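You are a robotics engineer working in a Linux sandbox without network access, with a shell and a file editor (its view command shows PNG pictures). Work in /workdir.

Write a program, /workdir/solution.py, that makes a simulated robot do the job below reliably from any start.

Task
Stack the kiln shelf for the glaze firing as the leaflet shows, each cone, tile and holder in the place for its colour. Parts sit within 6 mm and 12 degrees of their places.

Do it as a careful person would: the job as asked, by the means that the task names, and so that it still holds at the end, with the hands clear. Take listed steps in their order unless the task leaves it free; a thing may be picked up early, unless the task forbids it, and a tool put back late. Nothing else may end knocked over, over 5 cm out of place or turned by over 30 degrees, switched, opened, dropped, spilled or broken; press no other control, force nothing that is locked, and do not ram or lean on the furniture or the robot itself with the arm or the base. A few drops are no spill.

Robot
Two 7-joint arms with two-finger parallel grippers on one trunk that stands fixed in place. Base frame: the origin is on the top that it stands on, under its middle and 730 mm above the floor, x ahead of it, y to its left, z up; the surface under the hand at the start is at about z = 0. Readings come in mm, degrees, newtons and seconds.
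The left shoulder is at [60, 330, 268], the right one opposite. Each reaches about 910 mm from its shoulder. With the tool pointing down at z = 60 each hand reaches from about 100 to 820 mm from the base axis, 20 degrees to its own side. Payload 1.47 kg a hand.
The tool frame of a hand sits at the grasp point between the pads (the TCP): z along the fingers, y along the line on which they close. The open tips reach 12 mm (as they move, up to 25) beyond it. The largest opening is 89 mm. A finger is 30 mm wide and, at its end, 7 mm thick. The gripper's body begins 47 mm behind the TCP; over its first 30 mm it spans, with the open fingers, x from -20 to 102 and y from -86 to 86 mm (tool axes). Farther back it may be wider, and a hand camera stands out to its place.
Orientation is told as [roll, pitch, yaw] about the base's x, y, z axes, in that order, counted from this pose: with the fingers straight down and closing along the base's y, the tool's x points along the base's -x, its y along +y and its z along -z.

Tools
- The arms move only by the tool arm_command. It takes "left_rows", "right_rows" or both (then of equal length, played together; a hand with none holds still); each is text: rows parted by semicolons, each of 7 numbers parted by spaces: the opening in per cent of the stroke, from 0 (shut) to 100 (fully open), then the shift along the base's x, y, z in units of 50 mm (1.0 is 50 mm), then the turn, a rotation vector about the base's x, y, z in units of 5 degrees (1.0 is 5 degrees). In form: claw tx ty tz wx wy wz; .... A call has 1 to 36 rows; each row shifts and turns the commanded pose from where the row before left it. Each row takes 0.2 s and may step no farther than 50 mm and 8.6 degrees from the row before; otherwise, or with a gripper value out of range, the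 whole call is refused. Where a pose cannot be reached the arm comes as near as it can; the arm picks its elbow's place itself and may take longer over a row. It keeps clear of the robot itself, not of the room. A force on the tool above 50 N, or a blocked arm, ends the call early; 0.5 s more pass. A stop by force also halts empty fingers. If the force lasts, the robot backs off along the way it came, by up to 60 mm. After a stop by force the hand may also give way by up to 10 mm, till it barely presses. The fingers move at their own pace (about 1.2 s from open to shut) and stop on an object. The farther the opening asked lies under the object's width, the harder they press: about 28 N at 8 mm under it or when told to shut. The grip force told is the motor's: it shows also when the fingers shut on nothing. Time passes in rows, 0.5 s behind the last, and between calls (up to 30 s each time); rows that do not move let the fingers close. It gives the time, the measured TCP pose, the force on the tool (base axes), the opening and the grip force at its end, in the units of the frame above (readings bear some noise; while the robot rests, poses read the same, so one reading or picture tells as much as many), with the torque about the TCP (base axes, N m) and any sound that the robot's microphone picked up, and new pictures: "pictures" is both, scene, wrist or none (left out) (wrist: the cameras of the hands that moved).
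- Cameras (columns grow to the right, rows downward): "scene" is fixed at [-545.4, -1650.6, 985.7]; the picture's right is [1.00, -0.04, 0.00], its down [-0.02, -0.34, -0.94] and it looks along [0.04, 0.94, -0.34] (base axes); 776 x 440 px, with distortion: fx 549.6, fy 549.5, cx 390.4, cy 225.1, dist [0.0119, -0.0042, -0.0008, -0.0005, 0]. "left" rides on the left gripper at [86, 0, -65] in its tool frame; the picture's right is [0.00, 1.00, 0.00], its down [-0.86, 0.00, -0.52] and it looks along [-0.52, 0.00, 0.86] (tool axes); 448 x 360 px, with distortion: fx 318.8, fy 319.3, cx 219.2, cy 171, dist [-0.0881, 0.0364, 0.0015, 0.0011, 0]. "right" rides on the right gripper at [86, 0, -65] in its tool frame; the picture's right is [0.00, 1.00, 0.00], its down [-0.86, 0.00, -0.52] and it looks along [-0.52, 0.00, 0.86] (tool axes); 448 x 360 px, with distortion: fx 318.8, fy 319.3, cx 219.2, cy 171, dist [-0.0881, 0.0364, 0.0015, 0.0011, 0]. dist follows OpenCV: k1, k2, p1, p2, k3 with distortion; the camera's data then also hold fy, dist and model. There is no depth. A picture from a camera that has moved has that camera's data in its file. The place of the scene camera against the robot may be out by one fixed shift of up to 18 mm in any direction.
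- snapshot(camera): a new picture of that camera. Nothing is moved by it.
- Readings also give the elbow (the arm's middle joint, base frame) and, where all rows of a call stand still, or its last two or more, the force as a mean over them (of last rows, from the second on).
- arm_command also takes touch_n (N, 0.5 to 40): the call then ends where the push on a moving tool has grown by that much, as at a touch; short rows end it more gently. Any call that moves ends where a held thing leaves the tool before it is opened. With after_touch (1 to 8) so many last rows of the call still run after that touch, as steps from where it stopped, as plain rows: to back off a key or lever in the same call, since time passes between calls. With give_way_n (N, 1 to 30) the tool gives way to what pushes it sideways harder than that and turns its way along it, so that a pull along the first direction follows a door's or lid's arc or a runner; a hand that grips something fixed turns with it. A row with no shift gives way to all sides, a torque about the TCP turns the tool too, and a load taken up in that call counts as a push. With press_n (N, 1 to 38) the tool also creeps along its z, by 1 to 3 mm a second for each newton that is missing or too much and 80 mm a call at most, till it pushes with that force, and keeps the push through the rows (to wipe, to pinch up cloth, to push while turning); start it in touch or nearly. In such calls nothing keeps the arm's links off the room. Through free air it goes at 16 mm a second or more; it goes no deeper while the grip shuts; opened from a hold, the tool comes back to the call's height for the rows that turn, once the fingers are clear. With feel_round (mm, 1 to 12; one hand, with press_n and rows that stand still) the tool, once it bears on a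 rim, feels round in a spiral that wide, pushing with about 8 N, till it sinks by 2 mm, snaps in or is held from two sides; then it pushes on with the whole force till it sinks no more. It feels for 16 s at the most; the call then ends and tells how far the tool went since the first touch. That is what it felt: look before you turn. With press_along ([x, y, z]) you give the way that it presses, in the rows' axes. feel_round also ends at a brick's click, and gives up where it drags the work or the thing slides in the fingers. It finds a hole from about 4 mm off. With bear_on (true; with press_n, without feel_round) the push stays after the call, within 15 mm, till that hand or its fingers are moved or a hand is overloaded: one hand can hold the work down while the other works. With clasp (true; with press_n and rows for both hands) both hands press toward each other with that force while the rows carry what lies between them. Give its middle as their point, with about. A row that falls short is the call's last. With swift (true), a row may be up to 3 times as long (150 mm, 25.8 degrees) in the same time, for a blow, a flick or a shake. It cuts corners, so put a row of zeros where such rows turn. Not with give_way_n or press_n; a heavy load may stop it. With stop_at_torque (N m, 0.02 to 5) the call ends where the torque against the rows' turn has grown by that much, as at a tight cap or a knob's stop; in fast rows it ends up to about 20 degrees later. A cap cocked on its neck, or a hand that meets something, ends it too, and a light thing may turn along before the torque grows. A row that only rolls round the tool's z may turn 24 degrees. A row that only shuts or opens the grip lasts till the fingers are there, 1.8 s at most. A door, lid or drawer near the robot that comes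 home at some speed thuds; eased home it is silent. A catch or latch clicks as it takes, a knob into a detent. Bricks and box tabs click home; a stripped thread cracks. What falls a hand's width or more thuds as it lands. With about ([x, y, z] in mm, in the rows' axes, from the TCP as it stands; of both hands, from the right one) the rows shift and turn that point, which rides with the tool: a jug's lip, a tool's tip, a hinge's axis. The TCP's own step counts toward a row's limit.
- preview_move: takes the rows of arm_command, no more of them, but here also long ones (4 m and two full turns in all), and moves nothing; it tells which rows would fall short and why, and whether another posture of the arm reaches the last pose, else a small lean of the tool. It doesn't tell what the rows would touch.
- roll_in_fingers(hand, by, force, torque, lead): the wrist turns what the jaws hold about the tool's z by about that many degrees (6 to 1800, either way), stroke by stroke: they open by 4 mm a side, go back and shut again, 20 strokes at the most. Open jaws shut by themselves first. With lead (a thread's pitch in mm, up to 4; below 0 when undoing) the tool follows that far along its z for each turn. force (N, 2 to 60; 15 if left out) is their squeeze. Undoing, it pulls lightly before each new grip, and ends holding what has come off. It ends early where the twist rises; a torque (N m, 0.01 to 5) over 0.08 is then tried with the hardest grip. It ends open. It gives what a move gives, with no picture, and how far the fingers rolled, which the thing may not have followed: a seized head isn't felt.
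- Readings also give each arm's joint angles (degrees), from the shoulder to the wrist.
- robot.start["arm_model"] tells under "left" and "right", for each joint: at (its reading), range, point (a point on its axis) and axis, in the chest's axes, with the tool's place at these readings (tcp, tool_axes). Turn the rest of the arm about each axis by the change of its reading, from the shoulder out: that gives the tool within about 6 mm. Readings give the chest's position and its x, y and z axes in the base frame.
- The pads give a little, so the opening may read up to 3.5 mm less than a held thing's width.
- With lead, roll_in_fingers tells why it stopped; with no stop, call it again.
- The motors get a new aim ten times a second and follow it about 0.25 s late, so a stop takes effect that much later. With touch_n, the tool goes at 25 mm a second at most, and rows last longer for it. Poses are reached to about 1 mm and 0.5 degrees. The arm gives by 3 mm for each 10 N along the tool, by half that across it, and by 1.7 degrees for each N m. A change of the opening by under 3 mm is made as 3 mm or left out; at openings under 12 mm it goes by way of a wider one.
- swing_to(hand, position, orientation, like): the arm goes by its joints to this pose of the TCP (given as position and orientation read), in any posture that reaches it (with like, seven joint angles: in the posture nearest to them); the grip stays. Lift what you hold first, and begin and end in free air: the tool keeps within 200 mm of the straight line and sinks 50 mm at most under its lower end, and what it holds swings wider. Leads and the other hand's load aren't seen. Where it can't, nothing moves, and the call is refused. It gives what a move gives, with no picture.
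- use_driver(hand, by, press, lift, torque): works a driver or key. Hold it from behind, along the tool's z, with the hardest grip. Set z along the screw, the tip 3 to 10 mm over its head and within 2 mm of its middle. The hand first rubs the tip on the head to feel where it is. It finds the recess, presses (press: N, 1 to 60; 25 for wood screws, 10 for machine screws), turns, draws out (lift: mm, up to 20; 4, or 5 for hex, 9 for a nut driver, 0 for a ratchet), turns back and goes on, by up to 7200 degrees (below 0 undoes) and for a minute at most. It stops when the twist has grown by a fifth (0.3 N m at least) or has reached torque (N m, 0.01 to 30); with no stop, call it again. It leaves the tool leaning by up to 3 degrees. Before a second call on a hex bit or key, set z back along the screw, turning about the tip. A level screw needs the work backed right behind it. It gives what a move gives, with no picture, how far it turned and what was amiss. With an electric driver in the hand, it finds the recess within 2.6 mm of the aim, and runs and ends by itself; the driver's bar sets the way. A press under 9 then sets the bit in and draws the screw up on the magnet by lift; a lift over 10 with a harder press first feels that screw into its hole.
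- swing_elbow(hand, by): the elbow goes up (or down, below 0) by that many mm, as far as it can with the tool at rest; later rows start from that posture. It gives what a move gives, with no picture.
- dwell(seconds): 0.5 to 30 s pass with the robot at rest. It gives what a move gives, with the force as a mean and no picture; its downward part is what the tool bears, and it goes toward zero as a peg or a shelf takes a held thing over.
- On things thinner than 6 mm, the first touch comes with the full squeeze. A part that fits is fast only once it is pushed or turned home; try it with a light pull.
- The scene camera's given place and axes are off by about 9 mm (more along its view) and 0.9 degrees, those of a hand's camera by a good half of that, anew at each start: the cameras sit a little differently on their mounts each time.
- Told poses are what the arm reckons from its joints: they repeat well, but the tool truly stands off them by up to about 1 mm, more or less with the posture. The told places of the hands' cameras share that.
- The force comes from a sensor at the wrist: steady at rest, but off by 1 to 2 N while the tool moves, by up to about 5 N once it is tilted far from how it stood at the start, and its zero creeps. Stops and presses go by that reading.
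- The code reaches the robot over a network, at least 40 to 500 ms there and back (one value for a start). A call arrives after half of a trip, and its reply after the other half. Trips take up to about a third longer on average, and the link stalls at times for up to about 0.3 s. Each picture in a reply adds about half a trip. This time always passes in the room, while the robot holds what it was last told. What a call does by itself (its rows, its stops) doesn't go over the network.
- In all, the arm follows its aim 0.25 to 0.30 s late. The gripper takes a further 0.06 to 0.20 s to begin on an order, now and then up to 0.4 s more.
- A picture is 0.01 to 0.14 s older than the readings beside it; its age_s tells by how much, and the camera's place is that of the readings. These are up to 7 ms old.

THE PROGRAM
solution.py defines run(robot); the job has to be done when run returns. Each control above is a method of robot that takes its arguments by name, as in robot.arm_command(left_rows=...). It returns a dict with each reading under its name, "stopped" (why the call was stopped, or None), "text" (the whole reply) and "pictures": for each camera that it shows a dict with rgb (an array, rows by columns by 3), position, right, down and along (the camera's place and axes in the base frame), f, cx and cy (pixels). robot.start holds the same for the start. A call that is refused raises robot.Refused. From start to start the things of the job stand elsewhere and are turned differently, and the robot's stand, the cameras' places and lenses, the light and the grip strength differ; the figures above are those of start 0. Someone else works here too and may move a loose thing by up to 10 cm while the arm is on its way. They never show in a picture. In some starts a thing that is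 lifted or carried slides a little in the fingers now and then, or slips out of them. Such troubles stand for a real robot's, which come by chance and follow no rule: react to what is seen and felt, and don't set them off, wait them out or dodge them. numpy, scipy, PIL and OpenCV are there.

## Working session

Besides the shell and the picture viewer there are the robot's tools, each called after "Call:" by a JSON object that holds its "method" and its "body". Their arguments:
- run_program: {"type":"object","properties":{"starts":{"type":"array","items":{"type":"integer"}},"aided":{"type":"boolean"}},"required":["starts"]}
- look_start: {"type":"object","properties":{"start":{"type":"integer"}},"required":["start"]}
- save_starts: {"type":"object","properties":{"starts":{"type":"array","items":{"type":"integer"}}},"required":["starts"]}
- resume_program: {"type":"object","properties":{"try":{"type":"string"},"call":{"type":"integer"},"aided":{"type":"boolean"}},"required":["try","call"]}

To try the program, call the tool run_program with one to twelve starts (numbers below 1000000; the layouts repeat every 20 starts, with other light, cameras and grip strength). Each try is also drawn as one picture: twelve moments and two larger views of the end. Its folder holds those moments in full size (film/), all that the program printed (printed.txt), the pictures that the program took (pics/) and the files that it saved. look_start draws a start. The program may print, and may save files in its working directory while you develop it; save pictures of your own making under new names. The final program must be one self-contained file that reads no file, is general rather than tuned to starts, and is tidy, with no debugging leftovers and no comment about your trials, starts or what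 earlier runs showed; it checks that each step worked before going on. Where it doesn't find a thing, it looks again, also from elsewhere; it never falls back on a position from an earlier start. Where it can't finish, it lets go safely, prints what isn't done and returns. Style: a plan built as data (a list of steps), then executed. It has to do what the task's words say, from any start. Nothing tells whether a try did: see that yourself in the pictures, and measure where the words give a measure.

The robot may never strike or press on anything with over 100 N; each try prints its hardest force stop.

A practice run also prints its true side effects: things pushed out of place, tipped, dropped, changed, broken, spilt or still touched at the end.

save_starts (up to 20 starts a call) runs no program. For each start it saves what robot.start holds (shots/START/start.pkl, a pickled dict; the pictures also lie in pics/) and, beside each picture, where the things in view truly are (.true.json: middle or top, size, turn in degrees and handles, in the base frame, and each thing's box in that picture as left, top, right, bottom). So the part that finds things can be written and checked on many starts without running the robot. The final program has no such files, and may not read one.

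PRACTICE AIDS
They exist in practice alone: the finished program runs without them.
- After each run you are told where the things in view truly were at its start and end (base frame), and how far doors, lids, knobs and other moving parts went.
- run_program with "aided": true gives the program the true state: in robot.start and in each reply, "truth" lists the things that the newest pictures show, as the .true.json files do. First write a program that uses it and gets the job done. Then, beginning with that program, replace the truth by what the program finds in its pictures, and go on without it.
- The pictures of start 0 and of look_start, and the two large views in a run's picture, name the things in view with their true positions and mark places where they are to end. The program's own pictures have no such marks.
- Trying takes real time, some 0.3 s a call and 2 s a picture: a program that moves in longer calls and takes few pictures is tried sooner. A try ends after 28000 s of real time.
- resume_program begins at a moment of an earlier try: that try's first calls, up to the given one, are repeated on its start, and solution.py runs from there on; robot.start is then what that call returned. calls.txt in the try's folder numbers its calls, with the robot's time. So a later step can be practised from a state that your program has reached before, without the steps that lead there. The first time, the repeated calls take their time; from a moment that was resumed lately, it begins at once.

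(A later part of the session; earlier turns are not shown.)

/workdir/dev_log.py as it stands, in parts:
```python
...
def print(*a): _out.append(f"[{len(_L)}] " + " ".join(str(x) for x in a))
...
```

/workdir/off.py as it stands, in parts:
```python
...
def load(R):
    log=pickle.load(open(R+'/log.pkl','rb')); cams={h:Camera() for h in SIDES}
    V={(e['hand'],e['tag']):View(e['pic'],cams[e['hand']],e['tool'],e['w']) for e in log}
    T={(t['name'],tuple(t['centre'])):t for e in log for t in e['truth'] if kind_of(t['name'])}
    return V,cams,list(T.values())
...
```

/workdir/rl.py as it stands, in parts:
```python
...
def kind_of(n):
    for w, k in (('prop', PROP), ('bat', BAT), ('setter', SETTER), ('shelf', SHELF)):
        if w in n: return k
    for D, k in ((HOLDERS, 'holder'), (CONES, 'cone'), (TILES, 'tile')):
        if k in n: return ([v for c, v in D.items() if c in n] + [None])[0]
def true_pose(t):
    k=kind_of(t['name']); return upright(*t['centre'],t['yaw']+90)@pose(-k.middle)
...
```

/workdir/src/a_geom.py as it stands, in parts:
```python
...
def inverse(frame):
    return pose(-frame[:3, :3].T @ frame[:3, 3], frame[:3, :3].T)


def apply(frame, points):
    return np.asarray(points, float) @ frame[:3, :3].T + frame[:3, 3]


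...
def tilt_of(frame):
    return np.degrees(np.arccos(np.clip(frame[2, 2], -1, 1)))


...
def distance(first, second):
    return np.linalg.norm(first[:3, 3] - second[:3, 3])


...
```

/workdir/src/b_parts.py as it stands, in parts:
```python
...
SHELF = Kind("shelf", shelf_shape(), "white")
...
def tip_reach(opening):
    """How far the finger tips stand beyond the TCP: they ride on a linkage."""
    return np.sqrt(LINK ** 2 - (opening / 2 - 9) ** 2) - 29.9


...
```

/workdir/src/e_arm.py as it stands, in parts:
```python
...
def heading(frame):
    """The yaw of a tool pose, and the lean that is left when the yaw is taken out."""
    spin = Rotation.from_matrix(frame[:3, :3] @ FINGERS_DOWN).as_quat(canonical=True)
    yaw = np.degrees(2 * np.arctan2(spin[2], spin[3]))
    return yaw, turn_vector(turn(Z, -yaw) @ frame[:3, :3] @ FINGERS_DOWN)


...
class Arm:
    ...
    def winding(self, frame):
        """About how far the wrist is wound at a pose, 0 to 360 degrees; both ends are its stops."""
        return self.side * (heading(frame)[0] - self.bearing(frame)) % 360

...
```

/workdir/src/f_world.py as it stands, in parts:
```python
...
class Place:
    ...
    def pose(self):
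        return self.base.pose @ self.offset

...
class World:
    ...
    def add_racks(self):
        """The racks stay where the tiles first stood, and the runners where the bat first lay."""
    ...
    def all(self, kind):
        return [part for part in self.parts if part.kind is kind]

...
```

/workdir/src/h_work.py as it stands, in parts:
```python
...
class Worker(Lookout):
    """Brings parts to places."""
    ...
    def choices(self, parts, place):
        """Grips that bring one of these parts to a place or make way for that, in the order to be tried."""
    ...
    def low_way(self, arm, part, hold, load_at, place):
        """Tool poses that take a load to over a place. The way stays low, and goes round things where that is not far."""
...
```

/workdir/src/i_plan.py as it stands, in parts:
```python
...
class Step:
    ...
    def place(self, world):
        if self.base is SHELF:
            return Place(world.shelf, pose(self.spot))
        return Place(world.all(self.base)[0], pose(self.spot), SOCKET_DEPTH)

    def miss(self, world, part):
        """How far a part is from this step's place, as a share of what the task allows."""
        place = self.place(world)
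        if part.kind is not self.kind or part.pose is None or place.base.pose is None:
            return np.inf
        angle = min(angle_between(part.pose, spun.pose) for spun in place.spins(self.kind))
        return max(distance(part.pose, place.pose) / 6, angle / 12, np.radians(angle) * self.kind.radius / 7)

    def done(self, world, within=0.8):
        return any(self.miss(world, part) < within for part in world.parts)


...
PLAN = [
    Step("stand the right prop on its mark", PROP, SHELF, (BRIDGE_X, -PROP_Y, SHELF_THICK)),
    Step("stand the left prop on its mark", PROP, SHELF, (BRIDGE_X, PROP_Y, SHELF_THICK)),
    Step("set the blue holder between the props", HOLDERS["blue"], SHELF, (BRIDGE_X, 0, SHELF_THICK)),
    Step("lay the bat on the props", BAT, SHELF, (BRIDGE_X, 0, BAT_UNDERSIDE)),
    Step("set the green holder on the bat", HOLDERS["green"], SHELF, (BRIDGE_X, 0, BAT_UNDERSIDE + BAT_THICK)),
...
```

```bash
cd /workdir && cat > t_plan.py <<'E'
from rl import *
class Fake:
    Refused=KeyError
    def __init__(s,start): s.start=start; s.n=0
    def preview_move(s,**k): s.n+=1; return {'text':''}
def make(R):
    st,L=pickle.load(open(f'runs/{R}/log.pkl','rb'))
    w=Worker(Fake(st)); T={}
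    for n,k,r in L[:17]:
        for t in r.get('truth',[]): T[(t['name'],tuple(t['centre']))]=t
    T=list(T.values())
    sh=[true_pose(t) for t in T if kind_of(t['name']) is SHELF][0]
    w.world=World(sh,[a.shoulder for a in w.arms])
    for p in w.world.parts:
        t=[t for t in T if kind_of(t['name']) is p.kind][0]; T.remove(t); p.pose=true_pose(t)
    w.world.add_racks(); return w
def show(g,t):
    if g is None: print('  none',round(time.time()-t,1)); return
    a, b = g.part.pose @ g.frame, g.place.pose @ g.frame
    tip=apply(g.frame,[0,0,tip_reach(g.hold.width)])
    print(f'{g.part.kind.name:13}', g.arm.name, 'w', g.hold.width, 'yaw', round(heading(a)[0]), round(heading(b)[0]), 'lean', *(round(np.copysign(180 - tilt_of(t), t[2, 0])) for t in (a, b)),'tip',tip.round(1), 'to', g.place.pose[:3, 3].round(),round(tilt_of(g.place.pose)), 'open', g.taking, g.leaving, 'cost', round(g.cost, 1), 's',round(time.time()-t,1))
def do(w,step,way=False):
    for _ in range(4):
        if step.done(w.world): return
        t=time.time(); place=step.place(w.world)
        spare=[p for p in w.world.all(step.kind) if all(o.miss(w.world,p)>1 for o in PLAN if o is not step)]
        g=next(filter(None,w.choices(sorted(spare,key=lambda p:distance(p.pose,place.pose)),place)),None); show(g,t)
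        if g is None: spare[0].pose=place.pose; return
        if way:
            t=time.time(); g.arm.aim=g.part.pose@g.frame; g.arm.reply=dict(g.arm.reply); g.arm.reply[g.arm.name+'_joint angles']=[0]*6+[g.arm.winding(g.arm.aim)-180]
            W=w.low_way(g.arm,g.part,g.hold,inverse(g.frame),g.place)
            print('      ',len(W),[(a@inverse(g.frame))[:3,3].round().astype(int).tolist() for a in W[::max(1,len(W)//6)]],round(time.time()-t,1))
        g.part.pose=g.place.pose
if __name__=='__main__':
    w=make(sys.argv[1])
    for step in PLAN: do(w,step,len(sys.argv)>2)
E
python t_plan.py 012_start1 w; python t_plan.py 013_start3
```

```text
prop          left w 56 yaw 116 90 lean 0 0 tip [ 0.   0.  22.5] to [413. -55.  24.] 0 open 76.0 76.0 cost 1.2 s 0.3
       20 [[340, 168, 32], [367, 138, 44], [382, 103, 44], [390, 63, 44], [398, 24, 44], [405, -16, 44], [413, -55, 44]] 0.2
prop          left w 56 yaw -106 -90 lean 0 0 tip [ 0.   0.  22.5] to [413. 105.  24.] 0 open 76.0 76.0 cost 0.4 s 0.2
       19 [[341, 307, 32], [349, 268, 32], [357, 229, 32], [365, 190, 32], [373, 151, 44], [390, 118, 44], [413, 105, 44]] 0.1
blue holder   right w 60 yaw -90 -90 lean 0 0 tip [0.  5.  3.5] to [413.  25.  24.] 0 open 80.0 80.0 cost 0.9 s 0.2
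       14 [[428, -136, 32], [425, -109, 99], [423, -82, 99], [420, -56, 99], [418, -29, 99], [415, -2, 99], [413, 25, 44]] 0.1
bat           left w 58 yaw -90 90 lean 0 0 tip [ 0.   0.  -0.5] to [413.  25.  79.] 0 open 78.0 78.0 cost 1.1 s 0.1
       38 [[463, 240, 42], [416, 232, 42], [380, 215, 42], [388, 168, 99], [396, 120, 99], [405, 73, 99], [413, 25, 99]] 0.2
green holder  right w 60 yaw -77 -90 lean 0 0 tip [0.  5.  3.5] to [413.  25.  89.] 0 open 80.0 80.0 cost 0.9 s 0.2
       21 [[461, -231, 32], [453, -191, 32], [446, -150, 32], [438, -110, 109], [431, -69, 109], [423, -29, 109], [416, 12, 109]] 0.2
setter        right w 45 yaw -81 -90 lean 0 0 tip [0.  0.  2.5] to [298.  25.  24.] 0 open 65.0 65.0 cost 0.7 s 0.1
       9 [[204, 1, 44], [217, 4, 44], [231, 8, 44], [244, 11, 44], [258, 15, 44], [271, 18, 44], [285, 22, 44], [298, 25, 44], [298, 25, 44]] 0.1
yellow cone   right w 15 yaw -90 -90 lean 0 0 tip [ 0.   0.  11.5] to [298.  62.  33.] 0 open 35.0 35.0 cost 5.6 s 0.1
       25 [[238, -240, 32], [267, -193, 88], [281, -142, 92], [285, -88, 62], [290, -33, 62], [295, 21, 62], [298, 62, 62]] 0.2
pink cone     right w 15 yaw -90 -90 lean 0 0 tip [ 0.   0.  11.5] to [298.  93.  33.] 0 open 35.0 35.0 cost 1.9 s 0.1
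       26 [[238, -180, 32], [197, -143, 71], [192, -100, 71], [218, -52, 71], [245, -3, 71], [271, 45, 119], [298, 93, 119]] 0.2
white cone    right w 15 yaw -90 -90 lean 0 0 tip [ 0.   0.  11.5] to [298.  31.  33.] 0 open 35.0 35.0 cost 1.8 s 0.1
       16 [[238, -120, 32], [235, -94, 32], [232, -67, 32], [230, -41, 32], [236, -19, 44], [257, -2, 62], [277, 14, 62], [298, 31, 108]] 0.1
blue tile     right w 6 yaw 180 180 lean 0 0 tip [ 0.   0.  36.5] to [298.  -5.  33.] 0 open 26.0 14.0 cost 0.4 s 0.2
       23 [[318, -215, 41], [281, -199, 41], [244, -182, 41], [237, -154, 41], [252, -117, 41], [267, -80, 62], [283, -42, 62], [298, -5, 64]] 0.1
green tile    right w 6 yaw 180 180 lean 0 0 tip [ 0.   0.  36.5] to [298. -39.  33.] 0 open 26.0 20.0 cost 0.4 s 0.2
       10 [[318, -145, 41], [315, -132, 41], [313, -118, 41], [310, -105, 41], [308, -92, 44], [305, -79, 62], [303, -65, 62], [300, -52, 62], [298, -39, 62], [298, -39, 62]] 0.1
prop          left w 56 yaw 41 90 lean 0 0 tip [ 0.   0.  22.5] to [ 363. -105.   24.] 0 open 76.0 76.0 cost 1.4 s 0.3
prop          left w 56 yaw 68 90 lean 0 0 tip [ 0.   0.  22.5] to [363.  55.  24.] 0 open 76.0 76.0 cost 0.4 s 0.2
blue holder   right w 60 yaw -90 -90 lean 0 0 tip [0.  5.  3.5] to [363. -25.  24.] 0 open 80.0 80.0 cost 0.4 s 0.2
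bat           left w 58 yaw -90 90 lean 0 0 tip [ 0.   0.  -0.5] to [363. -25.  79.] 0 open 78.0 78.0 cost 1.1 s 0.1
green holder  right w 60 yaw 95 -90 lean 0 0 tip [0.  5.  5.5] to [363. -25.  89.] 0 open 80.0 80.0 cost 0.4 s 0.2
setter        right w 45 yaw -134 -90 lean 30 30 tip [ 0.   7.9 11.4] to [248. -25.  24.] 0 open 65.0 65.0 cost 8.6 s 0.1
yellow cone   left w 15 yaw 90 90 lean 30 30 tip [ 0.  -9.5 19.3] to [248.  12.  33.] 0 open 35.0 35.0 cost 13.6 s 0.1
pink cone     left w 15 yaw 90 90 lean 30 30 tip [ 0.  -9.5 19.3] to [248.  43.  33.] 0 open 35.0 35.0 cost 9.3 s 0.1
white cone    right w 15 yaw -90 -90 lean 0 0 tip [ 0.   0.  11.5] to [248. -19.  33.] 0 open 35.0 35.0 cost 5.0 s 0.1
blue tile     right w 6 yaw 180 180 lean 0 0 tip [ 0.   0.  36.5] to [248. -55.  33.] 0 open 26.0 14.0 cost 2.0 s 0.2
green tile    right w 6 yaw 180 180 lean 0 0 tip [ 0.   0.  36.5] to [248. -89.  33.] 0 open 26.0 20.0 cost 0.4 s 0.2
```

```bash
cd /workdir && ls && wc -l src/*.py && cat mk.sh && cat src/a_geom.py src/b_parts.py
```

```text
cal0.py
cal247.npy
cals.pkl
chk_loc.py
col.pkl
dev0.py
dev_log.py
dev_survey.py
l1.txt
l2.txt
leafchk.py
lib0.py
loc.txt
lt.py
lv.py
mk.sh
mont.py
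off.py
old
pics
rect0.py
rect1.py
rl.py
runs
shots
solution.py
src
start0
t_cal.py
t_cal2.py
t_col.py
t_like.py
t_loc.py
t_plan.py
t_show.py
tab.py
tab.txt
tab2.py
tr.py
vw.py
  206 src/a_geom.py
  213 src/b_parts.py
  123 src/c_vision.py
  237 src/d_find.py
  149 src/e_arm.py
  296 src/f_world.py
  125 src/g_look.py
  273 src/h_work.py
   96 src/i_plan.py
 1718 total
#!/bin/bash
# mk.sh final | mk.sh [drop-chance [which,kinds]]
cd /workdir; cat src/[a-i]_*.py > solution.py
if [ "$1" != final ]; then cat dev_log.py >> solution.py; echo "_DROP = ${1:-0}; _WHICH = '${2:-}'.split(',')" >> solution.py; fi
python -c "exec(open('solution.py').read())"
import contextlib
import functools
import itertools
from dataclasses import dataclass, field

import cv2
import numpy as np
from scipy import fft, ndimage
from scipy.spatial import ConvexHull
from scipy.spatial.transform import Rotation

# ---------------------------------------------------------------- poses (4 x 4 matrices, mm and degrees)

X, Y, Z = np.eye(3)
FINGERS_DOWN = np.diag([-1.0, 1.0, -1.0])


def turn(axis, degrees):
    return Rotation.from_rotvec(np.asarray(axis, float) * degrees, degrees=True).as_matrix()


def turn_vector(rotation):
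    return Rotation.from_matrix(rotation).as_rotvec(degrees=True)


def pose(position=(0, 0, 0), rotation=None):
    out = np.eye(4)
    out[:3, 3] = position
    if rotation is not None:
        out[:3, :3] = rotation
    return out


def upright(x, y, z, yaw=0.0):
    return pose((x, y, z), turn(Z, yaw))


def twist(six):
    return pose(six[:3], turn(six[3:6], 1.0))


def inverse(frame):
    return pose(-frame[:3, :3].T @ frame[:3, 3], frame[:3, :3].T)


def apply(frame, points):
    return np.asarray(points, float) @ frame[:3, :3].T + frame[:3, 3]


def shifted(frame, by):
    return pose(by) @ frame


def turned(frame, rotation, about):
    """The frame turned, in the outer axes, about a point of its own."""
    return pose(apply(frame, about), rotation @ frame[:3, :3]) @ pose(-np.asarray(about, float))


def raised(frame, by):
    return shifted(frame, by * Z)


def yaw_of(frame):
    return np.degrees(np.arctan2(frame[1, 0] - frame[0, 1], frame[0, 0] + frame[1, 1]))


def tilt_of(frame):
    return np.degrees(np.arccos(np.clip(frame[2, 2], -1, 1)))


def angle_between(first, second):
    return np.linalg.norm(turn_vector(first[:3, :3] @ second[:3, :3].T))


def distance(first, second):
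    return np.linalg.norm(first[:3, 3] - second[:3, 3])


def wrap(degrees, period=360.0):
    return (degrees + period / 2) % period - period / 2


def unit(vectors):
    return vectors / np.maximum(np.linalg.norm(vectors, axis=-1, keepdims=True), 1e-9)


def tool_axes(yaw, pitch=0.0, roll=0.0):
    return Rotation.from_euler("xyz", [roll, pitch, yaw], degrees=True).as_matrix() @ FINGERS_DOWN


# ---------------------------------------------------------------- shapes


class Solid:
    """A convex body, given by its corners."""

    def __init__(self, corners):
        self.corners = np.asarray(corners, float)
        self.hull = ConvexHull(self.corners)
        planes = np.unique(self.hull.equations.round(5), axis=0)
        self.normals, self.offsets = planes[:, :3], planes[:, 3]
        self.middle = (self.corners.min(axis=0) + self.corners.max(axis=0)) / 2
        self.radius = np.linalg.norm(self.corners - self.middle, axis=1).max()

    def cloud(self):
        """Points all over its faces and edges, at most 5 mm apart."""
        points = []
        for triangle in self.corners[self.hull.simplices]:
            sides = np.linalg.norm(np.roll(triangle, 1, axis=0) - np.roll(triangle, -1, axis=0), axis=1)
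            tip, left, right = np.roll(triangle, -sides.argmin(), axis=0)
            foot = np.linspace(left, right, 2 + int(sides.min() / 5))
            points.append(np.linspace(foot, tip, 2 + int(sides.max() / 5)).reshape(-1, 3))
        return np.vstack(points)

    def hides(self, points, eye, grow):
        rays, to_middle = points - eye, self.middle - eye
        beyond = to_middle @ to_middle - (self.radius + 2 * abs(grow)) ** 2
        if not np.any(np.square(rays @ to_middle) > beyond * np.einsum("ij,ij->i", rays, rays)):
            return np.zeros(len(points), bool)
        start = points @ self.normals.T + self.offsets - grow
        slope = (eye - points) @ self.normals.T
        cross = -start / np.where(np.abs(slope) < 1e-9, 1e-9, slope)
        enter = np.where(slope < 0, cross, 0.0).max(axis=1).clip(0)
        leave = np.where(slope >= 0, cross, 1.0).min(axis=1).clip(None, 1)
        return enter < leave


def cloud_of(solids):
    return np.vstack([solid.cloud for solid in solids])


def block(xs, ys, zs):
    return Solid(list(itertools.product(xs, ys, zs)))


def rectangle(x, y, long, wide):
    return np.array([(x - long / 2, y - wide / 2), (x + long / 2, y - wide / 2),
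                     (x + long / 2, y + wide / 2), (x - long / 2, y + wide / 2)])


def at_height(outline, z):
    return np.column_stack([outline, np.full(len(outline), float(z))])


class Shape:
    """Convex solids, points along the edges that a camera can see of them, and points on their skin."""

    def __init__(self, spacing):
        self.spacing = spacing
        self.solids = []
        self.points, self.tangents, self.faces = np.zeros((0, 3)), np.zeros((0, 3)), np.zeros((0, 2, 3))
        self.rounded, self.bare, self.lengths = np.zeros(0, bool), np.zeros(0, bool), np.zeros(0)
        self.skin, self.skin_normals = np.zeros((0, 3)), np.zeros((0, 3))

    def edge(self, start, end, face, other_face, rounded=False, bare=False):
        """A rounded edge shows only as an outline; a bare one lacks the part's colour."""
        count = max(1, round(np.linalg.norm(end - start) / self.spacing))
        along = (np.arange(count)[:, None] + 0.5) / count
        self.points = np.vstack([self.points, start + along * (end - start)])
        self.tangents = np.vstack([self.tangents, np.tile(unit(end - start), (count, 1))])
        self.faces = np.vstack([self.faces, np.tile([face, other_face], (count, 1, 1))])
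        self.rounded = np.append(self.rounded, [rounded] * count)
        self.bare = np.append(self.bare, [bare] * count)
        self.lengths = np.append(self.lengths, [np.linalg.norm(end - start) / count] * count)
        if not bare and not np.allclose(face, other_face):
            for normal, other in ((face, other_face), (other_face, face))[:2 - rounded]:
                inward = unit(np.cross(normal, end - start))
                inward *= -np.sign(inward @ other)
                self.skin = np.vstack([self.skin, start + along * (end - start) + 2.5 * inward])
                self.skin_normals = np.vstack([self.skin_normals, np.tile(normal, (count, 1))])

    def mark(self, outline, face=Z):
        for start, end in zip(outline, np.roll(outline, -1, axis=0)):
            self.edge(start, end, face, face)

    def prism(self, foot, head, rounded=False, bare=False, with_foot=True):
        """The edges of the body between two outlines that run anticlockwise as seen from the head."""
        axis = unit(head.mean(axis=0) - foot.mean(axis=0))
        sides = unit(np.cross(np.roll(foot, -1, axis=0) - foot, head - foot))
        for k, side in enumerate(sides):
            after = (k + 1) % len(foot)
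            self.edge(head[k], head[after], side, axis, bare=bare)
            self.edge(foot[k], head[k], side, sides[k - 1], rounded, bare)
            if with_foot:
                self.edge(foot[k], foot[after], side, -axis, bare=bare)

    def box(self, long, wide, low, high):
        outline = rectangle(0, 0, long, wide)
        self.prism(at_height(outline, low), at_height(outline, high))
        self.solids.append(block((-long / 2, long / 2), (-wide / 2, wide / 2), (low, high)))

    def corners(self):
        return np.vstack([solid.corners for solid in self.solids])

    def cloud(self):
        return cloud_of(self.solids)

    def visible(self, eye):
        facing = np.einsum("nij,nj->ni", self.faces, unit(eye - self.points))
        shown = np.where(self.rounded, facing[:, 0] * facing[:, 1] < 0, facing.max(axis=1) > 0.08)
        for solid in self.solids:
            shown[shown] = ~solid.hides(self.points[shown], eye, -0.4)
        return shown, facing.min(axis=1) < 0.02


# ---------------------------------------------------------------- the parts
# Each part's origin is under its middle, and its axes are the shelf's when it stands in its place.

BOARD_TOP = 12.0
SHELF_THICK = 12.0
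PROP_HEIGHT = 55.0
BAT_THICK = 10.0
SETTER_HEIGHT = 18.0
SOCKET_DEPTH = 9.0
BRIDGE_X, PROP_Y, SETTER_X = 60.0, 80.0, -55.0
SOCKET_Y = {"pink": 68.0, "yellow": 37.0, "white": 6.0}
SLOT_Y = {"blue": -30.0, "green": -64.0}


def shelf_shape():
    shape = Shape(6.0)
    shape.solids.append(block((-95, 95), (-95, 95), (0, SHELF_THICK)))
    for mark in (rectangle(SETTER_X, 0, 47, 172), rectangle(BRIDGE_X, PROP_Y, 58, 26), rectangle(BRIDGE_X, -PROP_Y, 58, 26)):
        shape.mark(at_height(mark, SHELF_THICK + 0.2))
    shape.skin = at_height(np.array(list(itertools.product((-87, -20, 0, 20), range(-60, 61, 10)))), SHELF_THICK)
    shape.skin_normals = np.tile(Z, (len(shape.skin), 1))
    return shape


def prop_shape():
    shape = Shape(3.0)
    half = np.array([(28, -12), (28, 12), (16, 12), (16, 8), (-16, 8), (-16, 12)], float)
    outline = np.vstack([half, -half])
    shape.prism(at_height(outline, 0), at_height(outline, PROP_HEIGHT))
    for xs, ys in (((16, 28), (-12, 12)), ((-28, -16), (-12, 12)), ((-27, 27), (-8, 8))):
        shape.solids.append(block(xs, ys, (0, PROP_HEIGHT)))
    return shape


def bat_shape():
    shape = Shape(5.0)
    shape.box(58, 190, 0, BAT_THICK)
    return shape


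def setter_shape():
    shape = Shape(3.0)
    shape.box(45, 170, 0, SETTER_HEIGHT)
    for y in SOCKET_Y.values():
        shape.mark(at_height(rectangle(0, y, 16.6, 16.6), SETTER_HEIGHT))
    for y in SLOT_Y.values():
        shape.mark(at_height(rectangle(0, y, 37.6, 7.6), SETTER_HEIGHT))
    return shape


def holder_shape():
    shape = Shape(4.0)
    big = [(27.4, 0), (32.4, 2.5), (35.4, 8), (36.7, 15), (36.7, 22), (34.9, 29), (31.4, 35), (25.9, 39),
           (19.4, 40.3), (12.4, 38.7), (6.9, 34), (3.4, 27.5), (1.9, 20), (2.4, 13), (4.4, 4.5)]
    small = [(-15.6, 4.5), (-15.6, 14), (-17.1, 20.5), (-21.1, 24.8), (-26.6, 26.2), (-32.1, 24),
             (-35.6, 19.5), (-36.6, 14), (-35.1, 8), (-31.6, 3), (-25.6, 0)]
    slab = [(27.4, 0), (27.4, 4.5), (-25.6, 4.5), (-25.6, 0)]
    big_hole = [(29, 6), (31.9, 15), (31.4, 23), (28.4, 31), (23.4, 35), (18.9, 35.8), (13.4, 34), (8.4, 28), (6.4, 20), (8, 11)]
    small_hole = [(-20.6, 8), (-20.6, 15), (-22.6, 20), (-25.6, 22), (-29.6, 20), (-31.9, 14), (-30.6, 8)]

    def end(profile, x):
        return np.column_stack([np.full(len(profile), float(x)), profile])

    shape.prism(end(big + small, -30), end(big + small, 30), rounded=True)
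    for profile in (big, small, slab):
        shape.solids.append(Solid(np.vstack([end(profile, -30), end(profile, 30)])))
    for hole, side in itertools.product((big_hole, small_hole), (-1, 1)):
        shape.mark(end(hole, 30 * side), X * side)
    return shape


def cone_shape():
    shape = Shape(1.8)
    shape.box(15, 15, 0, 23.5)
    triangle = np.array([(-1, 0), (0.5, -0.866), (0.5, 0.866)])
    foot, tip = at_height(7 * triangle, 23.5), at_height(2.3 * triangle, 66)
    shape.prism(foot, tip, with_foot=False)
    shape.solids.append(Solid(np.vstack([foot, tip])))
    return shape


def tile_shape():
    shape = Shape(2.0)
    outline = rectangle(0, 0, 36, 6)
    shape.prism(at_height(outline, 18), at_height(outline, 60))
    shape.prism(at_height(outline[::-1], 18), at_height(outline[::-1], 0), bare=True, with_foot=False)
    shape.solids.append(block((-18, 18), (-3, 3), (0, 60)))
    return shape


@dataclass(eq=False)
class Hold:
    """Two opposite faces that the jaws can take a part by, in its own axes."""
    across: np.ndarray
    width: float
    low: tuple                  # low and high span what the pads may cover, midway between the faces
    high: tuple
    cost: float = 0.0
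    least_area: float = 60.0


@dataclass(eq=False)
class Kind:
    """What a sort of part looks like, how it can lie, and how it is taken."""
    name: str
    shape: Shape
    colour: str
    holds: tuple = ()
    period: float = 360.0       # the turn about its upright after which it is the same again
    sides: tuple = ()           # which of its directions may point up once it has fallen over
    alike: tuple = ()           # moves in its own axes after which it looks much the same
    patch: float = 0.0          # standing, it is sought as a patch of colour narrower than this; if 0, by its edges
    slack: float = 1.0          # pixels by which its true edges may stray from the shape's

    @property
    def vivid(self):
        return self.colour in ("blue", "green", "pink", "yellow", "red")

    def middle(self):
        corners = self.shape.corners
        return (corners.min(axis=0) + corners.max(axis=0)) / 2

    def radius(self):
        return np.linalg.norm(self.shape.corners - self.middle, axis=1).max()

    def rests(self):
        """Its poses on a level floor with its middle over the origin, the standing one first."""
        poses = [pose(rotation=Rotation.align_vectors([Z], [up])[0].as_matrix()) @ pose(-self.middle) for up in (Z, *self.sides)]
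        return [raised(at, -self.span(at)[0]) for at in poses]

    def span(self, at):
        """Its lowest and highest height at a pose."""
        heights = apply(at, self.shape.corners)[:, 2]
        return heights.min(), heights.max()

    def levelled(self, at):
        """The pose turned so that the part lies flat on the side that is most nearly down."""
        up = max((*self.sides, *np.eye(3), *-np.eye(3)), key=lambda side: at[2, :3] @ side)
        return turned(at, Rotation.align_vectors([Z], [at[:3, :3] @ up])[0].as_matrix(), self.middle)


def half_turn(axis, about):
    return turned(pose(), turn(axis, 180), about)


SHELF = Kind("shelf", shelf_shape(), "white")
PROP = Kind("prop", prop_shape(), "grey", period=180, sides=(Y, X), alike=(half_turn(X, (0, 0, PROP_HEIGHT / 2)),),
            holds=(Hold(X, 56, (0, -12, 22), (0, 12, 55)),
                   Hold(Y, 24, (16, 0, 22), (28, 0, 55), 2), Hold(Y, 24, (-28, 0, 22), (-16, 0, 55), 2)))
BAT = Kind("bat", bat_shape(), "tan", period=180, holds=(Hold(X, 58, (0, -32, 0), (0, 32, BAT_THICK)),))
SETTER = Kind("setter", setter_shape(), "red", holds=(Hold(X, 45, (0, -32, 0), (0, 32, SETTER_HEIGHT)),))
HOLDERS = {colour: Kind(f"{colour} holder", holder_shape(), colour, sides=(X, -X, (0, 0.305, -0.952)), patch=130, slack=1.6,
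                        holds=(Hold(X, 60, (0, -10, 0), (0, 20, 30)), Hold(Y, 73, (-30, 0, 6), (30, 0, 22), 8, 150)))
           for colour in ("blue", "green")}
CONES = {colour: Kind(f"{colour} cone", cone_shape(), colour, sides=(X,), patch=36,
                      alike=tuple(upright(0, 0, 0, yaw) for yaw in (90, 180, 270)),
                      holds=(Hold(X, 15, (0, -7.5, 0), (0, 7.5, 23.5)), Hold(Y, 15, (-7.5, 0, 0), (7.5, 0, 23.5), 1)))
         for colour in SOCKET_Y}
TILES = {colour: Kind(f"{colour} tile", tile_shape(), colour, period=180, sides=(Y,), patch=50, alike=(half_turn(Y, (0, 0, 39)),),
                      holds=(Hold(Y, 6, (-18, 0, 36), (18, 0, 60)), Hold(X, 36, (0, -3, 28), (0, 3, 60), 4, 10)))
         for colour in SLOT_Y}


# ---------------------------------------------------------------- the gripper (tool axes)

STROKE = 88.9
CAMERA_AT = np.array([86.0, 0.0, -65.0])
CAMERA_LOOKS = np.array([-0.5165, 0.0, 0.8563])
LINK = 55.0
PAD_WIDE, PAD_LONG, PALM = 30.0, 36.0, -45.0


def tip_reach(opening):
    """How far the finger tips stand beyond the TCP: they ride on a linkage."""
    return np.sqrt(LINK ** 2 - (opening / 2 - 9) ** 2) - 29.9


def extruded(profile, xs, side=1):
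    return Solid([(x, side * y, z) for y, z in profile for x in xs])


def finger_solids(opening, grow=0.0):
    pad, tip = opening / 2, tip_reach(opening)
    knuckle = np.arcsin((pad - 9) / LINK) + np.radians(26.5)
    blade = [(pad, tip + grow), (pad + 7 + grow, tip + grow), (pad + 13 + grow, tip - 12),
             (pad + 26, tip - 42), (pad, tip - 42)]
    links = [(pad, tip - 42), (pad + 26, tip - 42), (pad + 35, tip - 58), (pad, tip - 58), (20, -76), (42, -96),
             (35 + 54 * np.sin(knuckle), -91 + 54 * np.cos(knuckle))]
    return [extruded(profile, (-wide - grow, wide + grow), side)
            for side in (-1, 1) for profile, wide in ((blade, 15.5), (links, 17))]


def thinned(points, step):
    return points[np.unique(np.round(points / step), axis=0, return_index=True)[1]]


HAND_BODY = thinned(cloud_of([
    Solid([(x * sx, y * sy, z) for x, y, z in ((26, 50, PALM), (39, 52, -150), (48, 52, -165), (48, 52, -205))
           for sx in (-1, 1) for sy in (-1, 1)]),
    block((-65, 65), (-65, 65), (-205, -290)),
    block((73, 109), (-13, 13), (-62, -98)),
    Solid([(x, y, z) for x, z in ((35, -112), (35, -128), (80, -84), (80, -100)) for y in (-6, 6)])]), 5)


@functools.lru_cache(maxsize=None)
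def hand_cloud(opening):
    """Points all over the fingers, the gripper, its camera and the wrist."""
    return np.vstack([thinned(cloud_of(finger_solids(opening)), 2), HAND_BODY])
```

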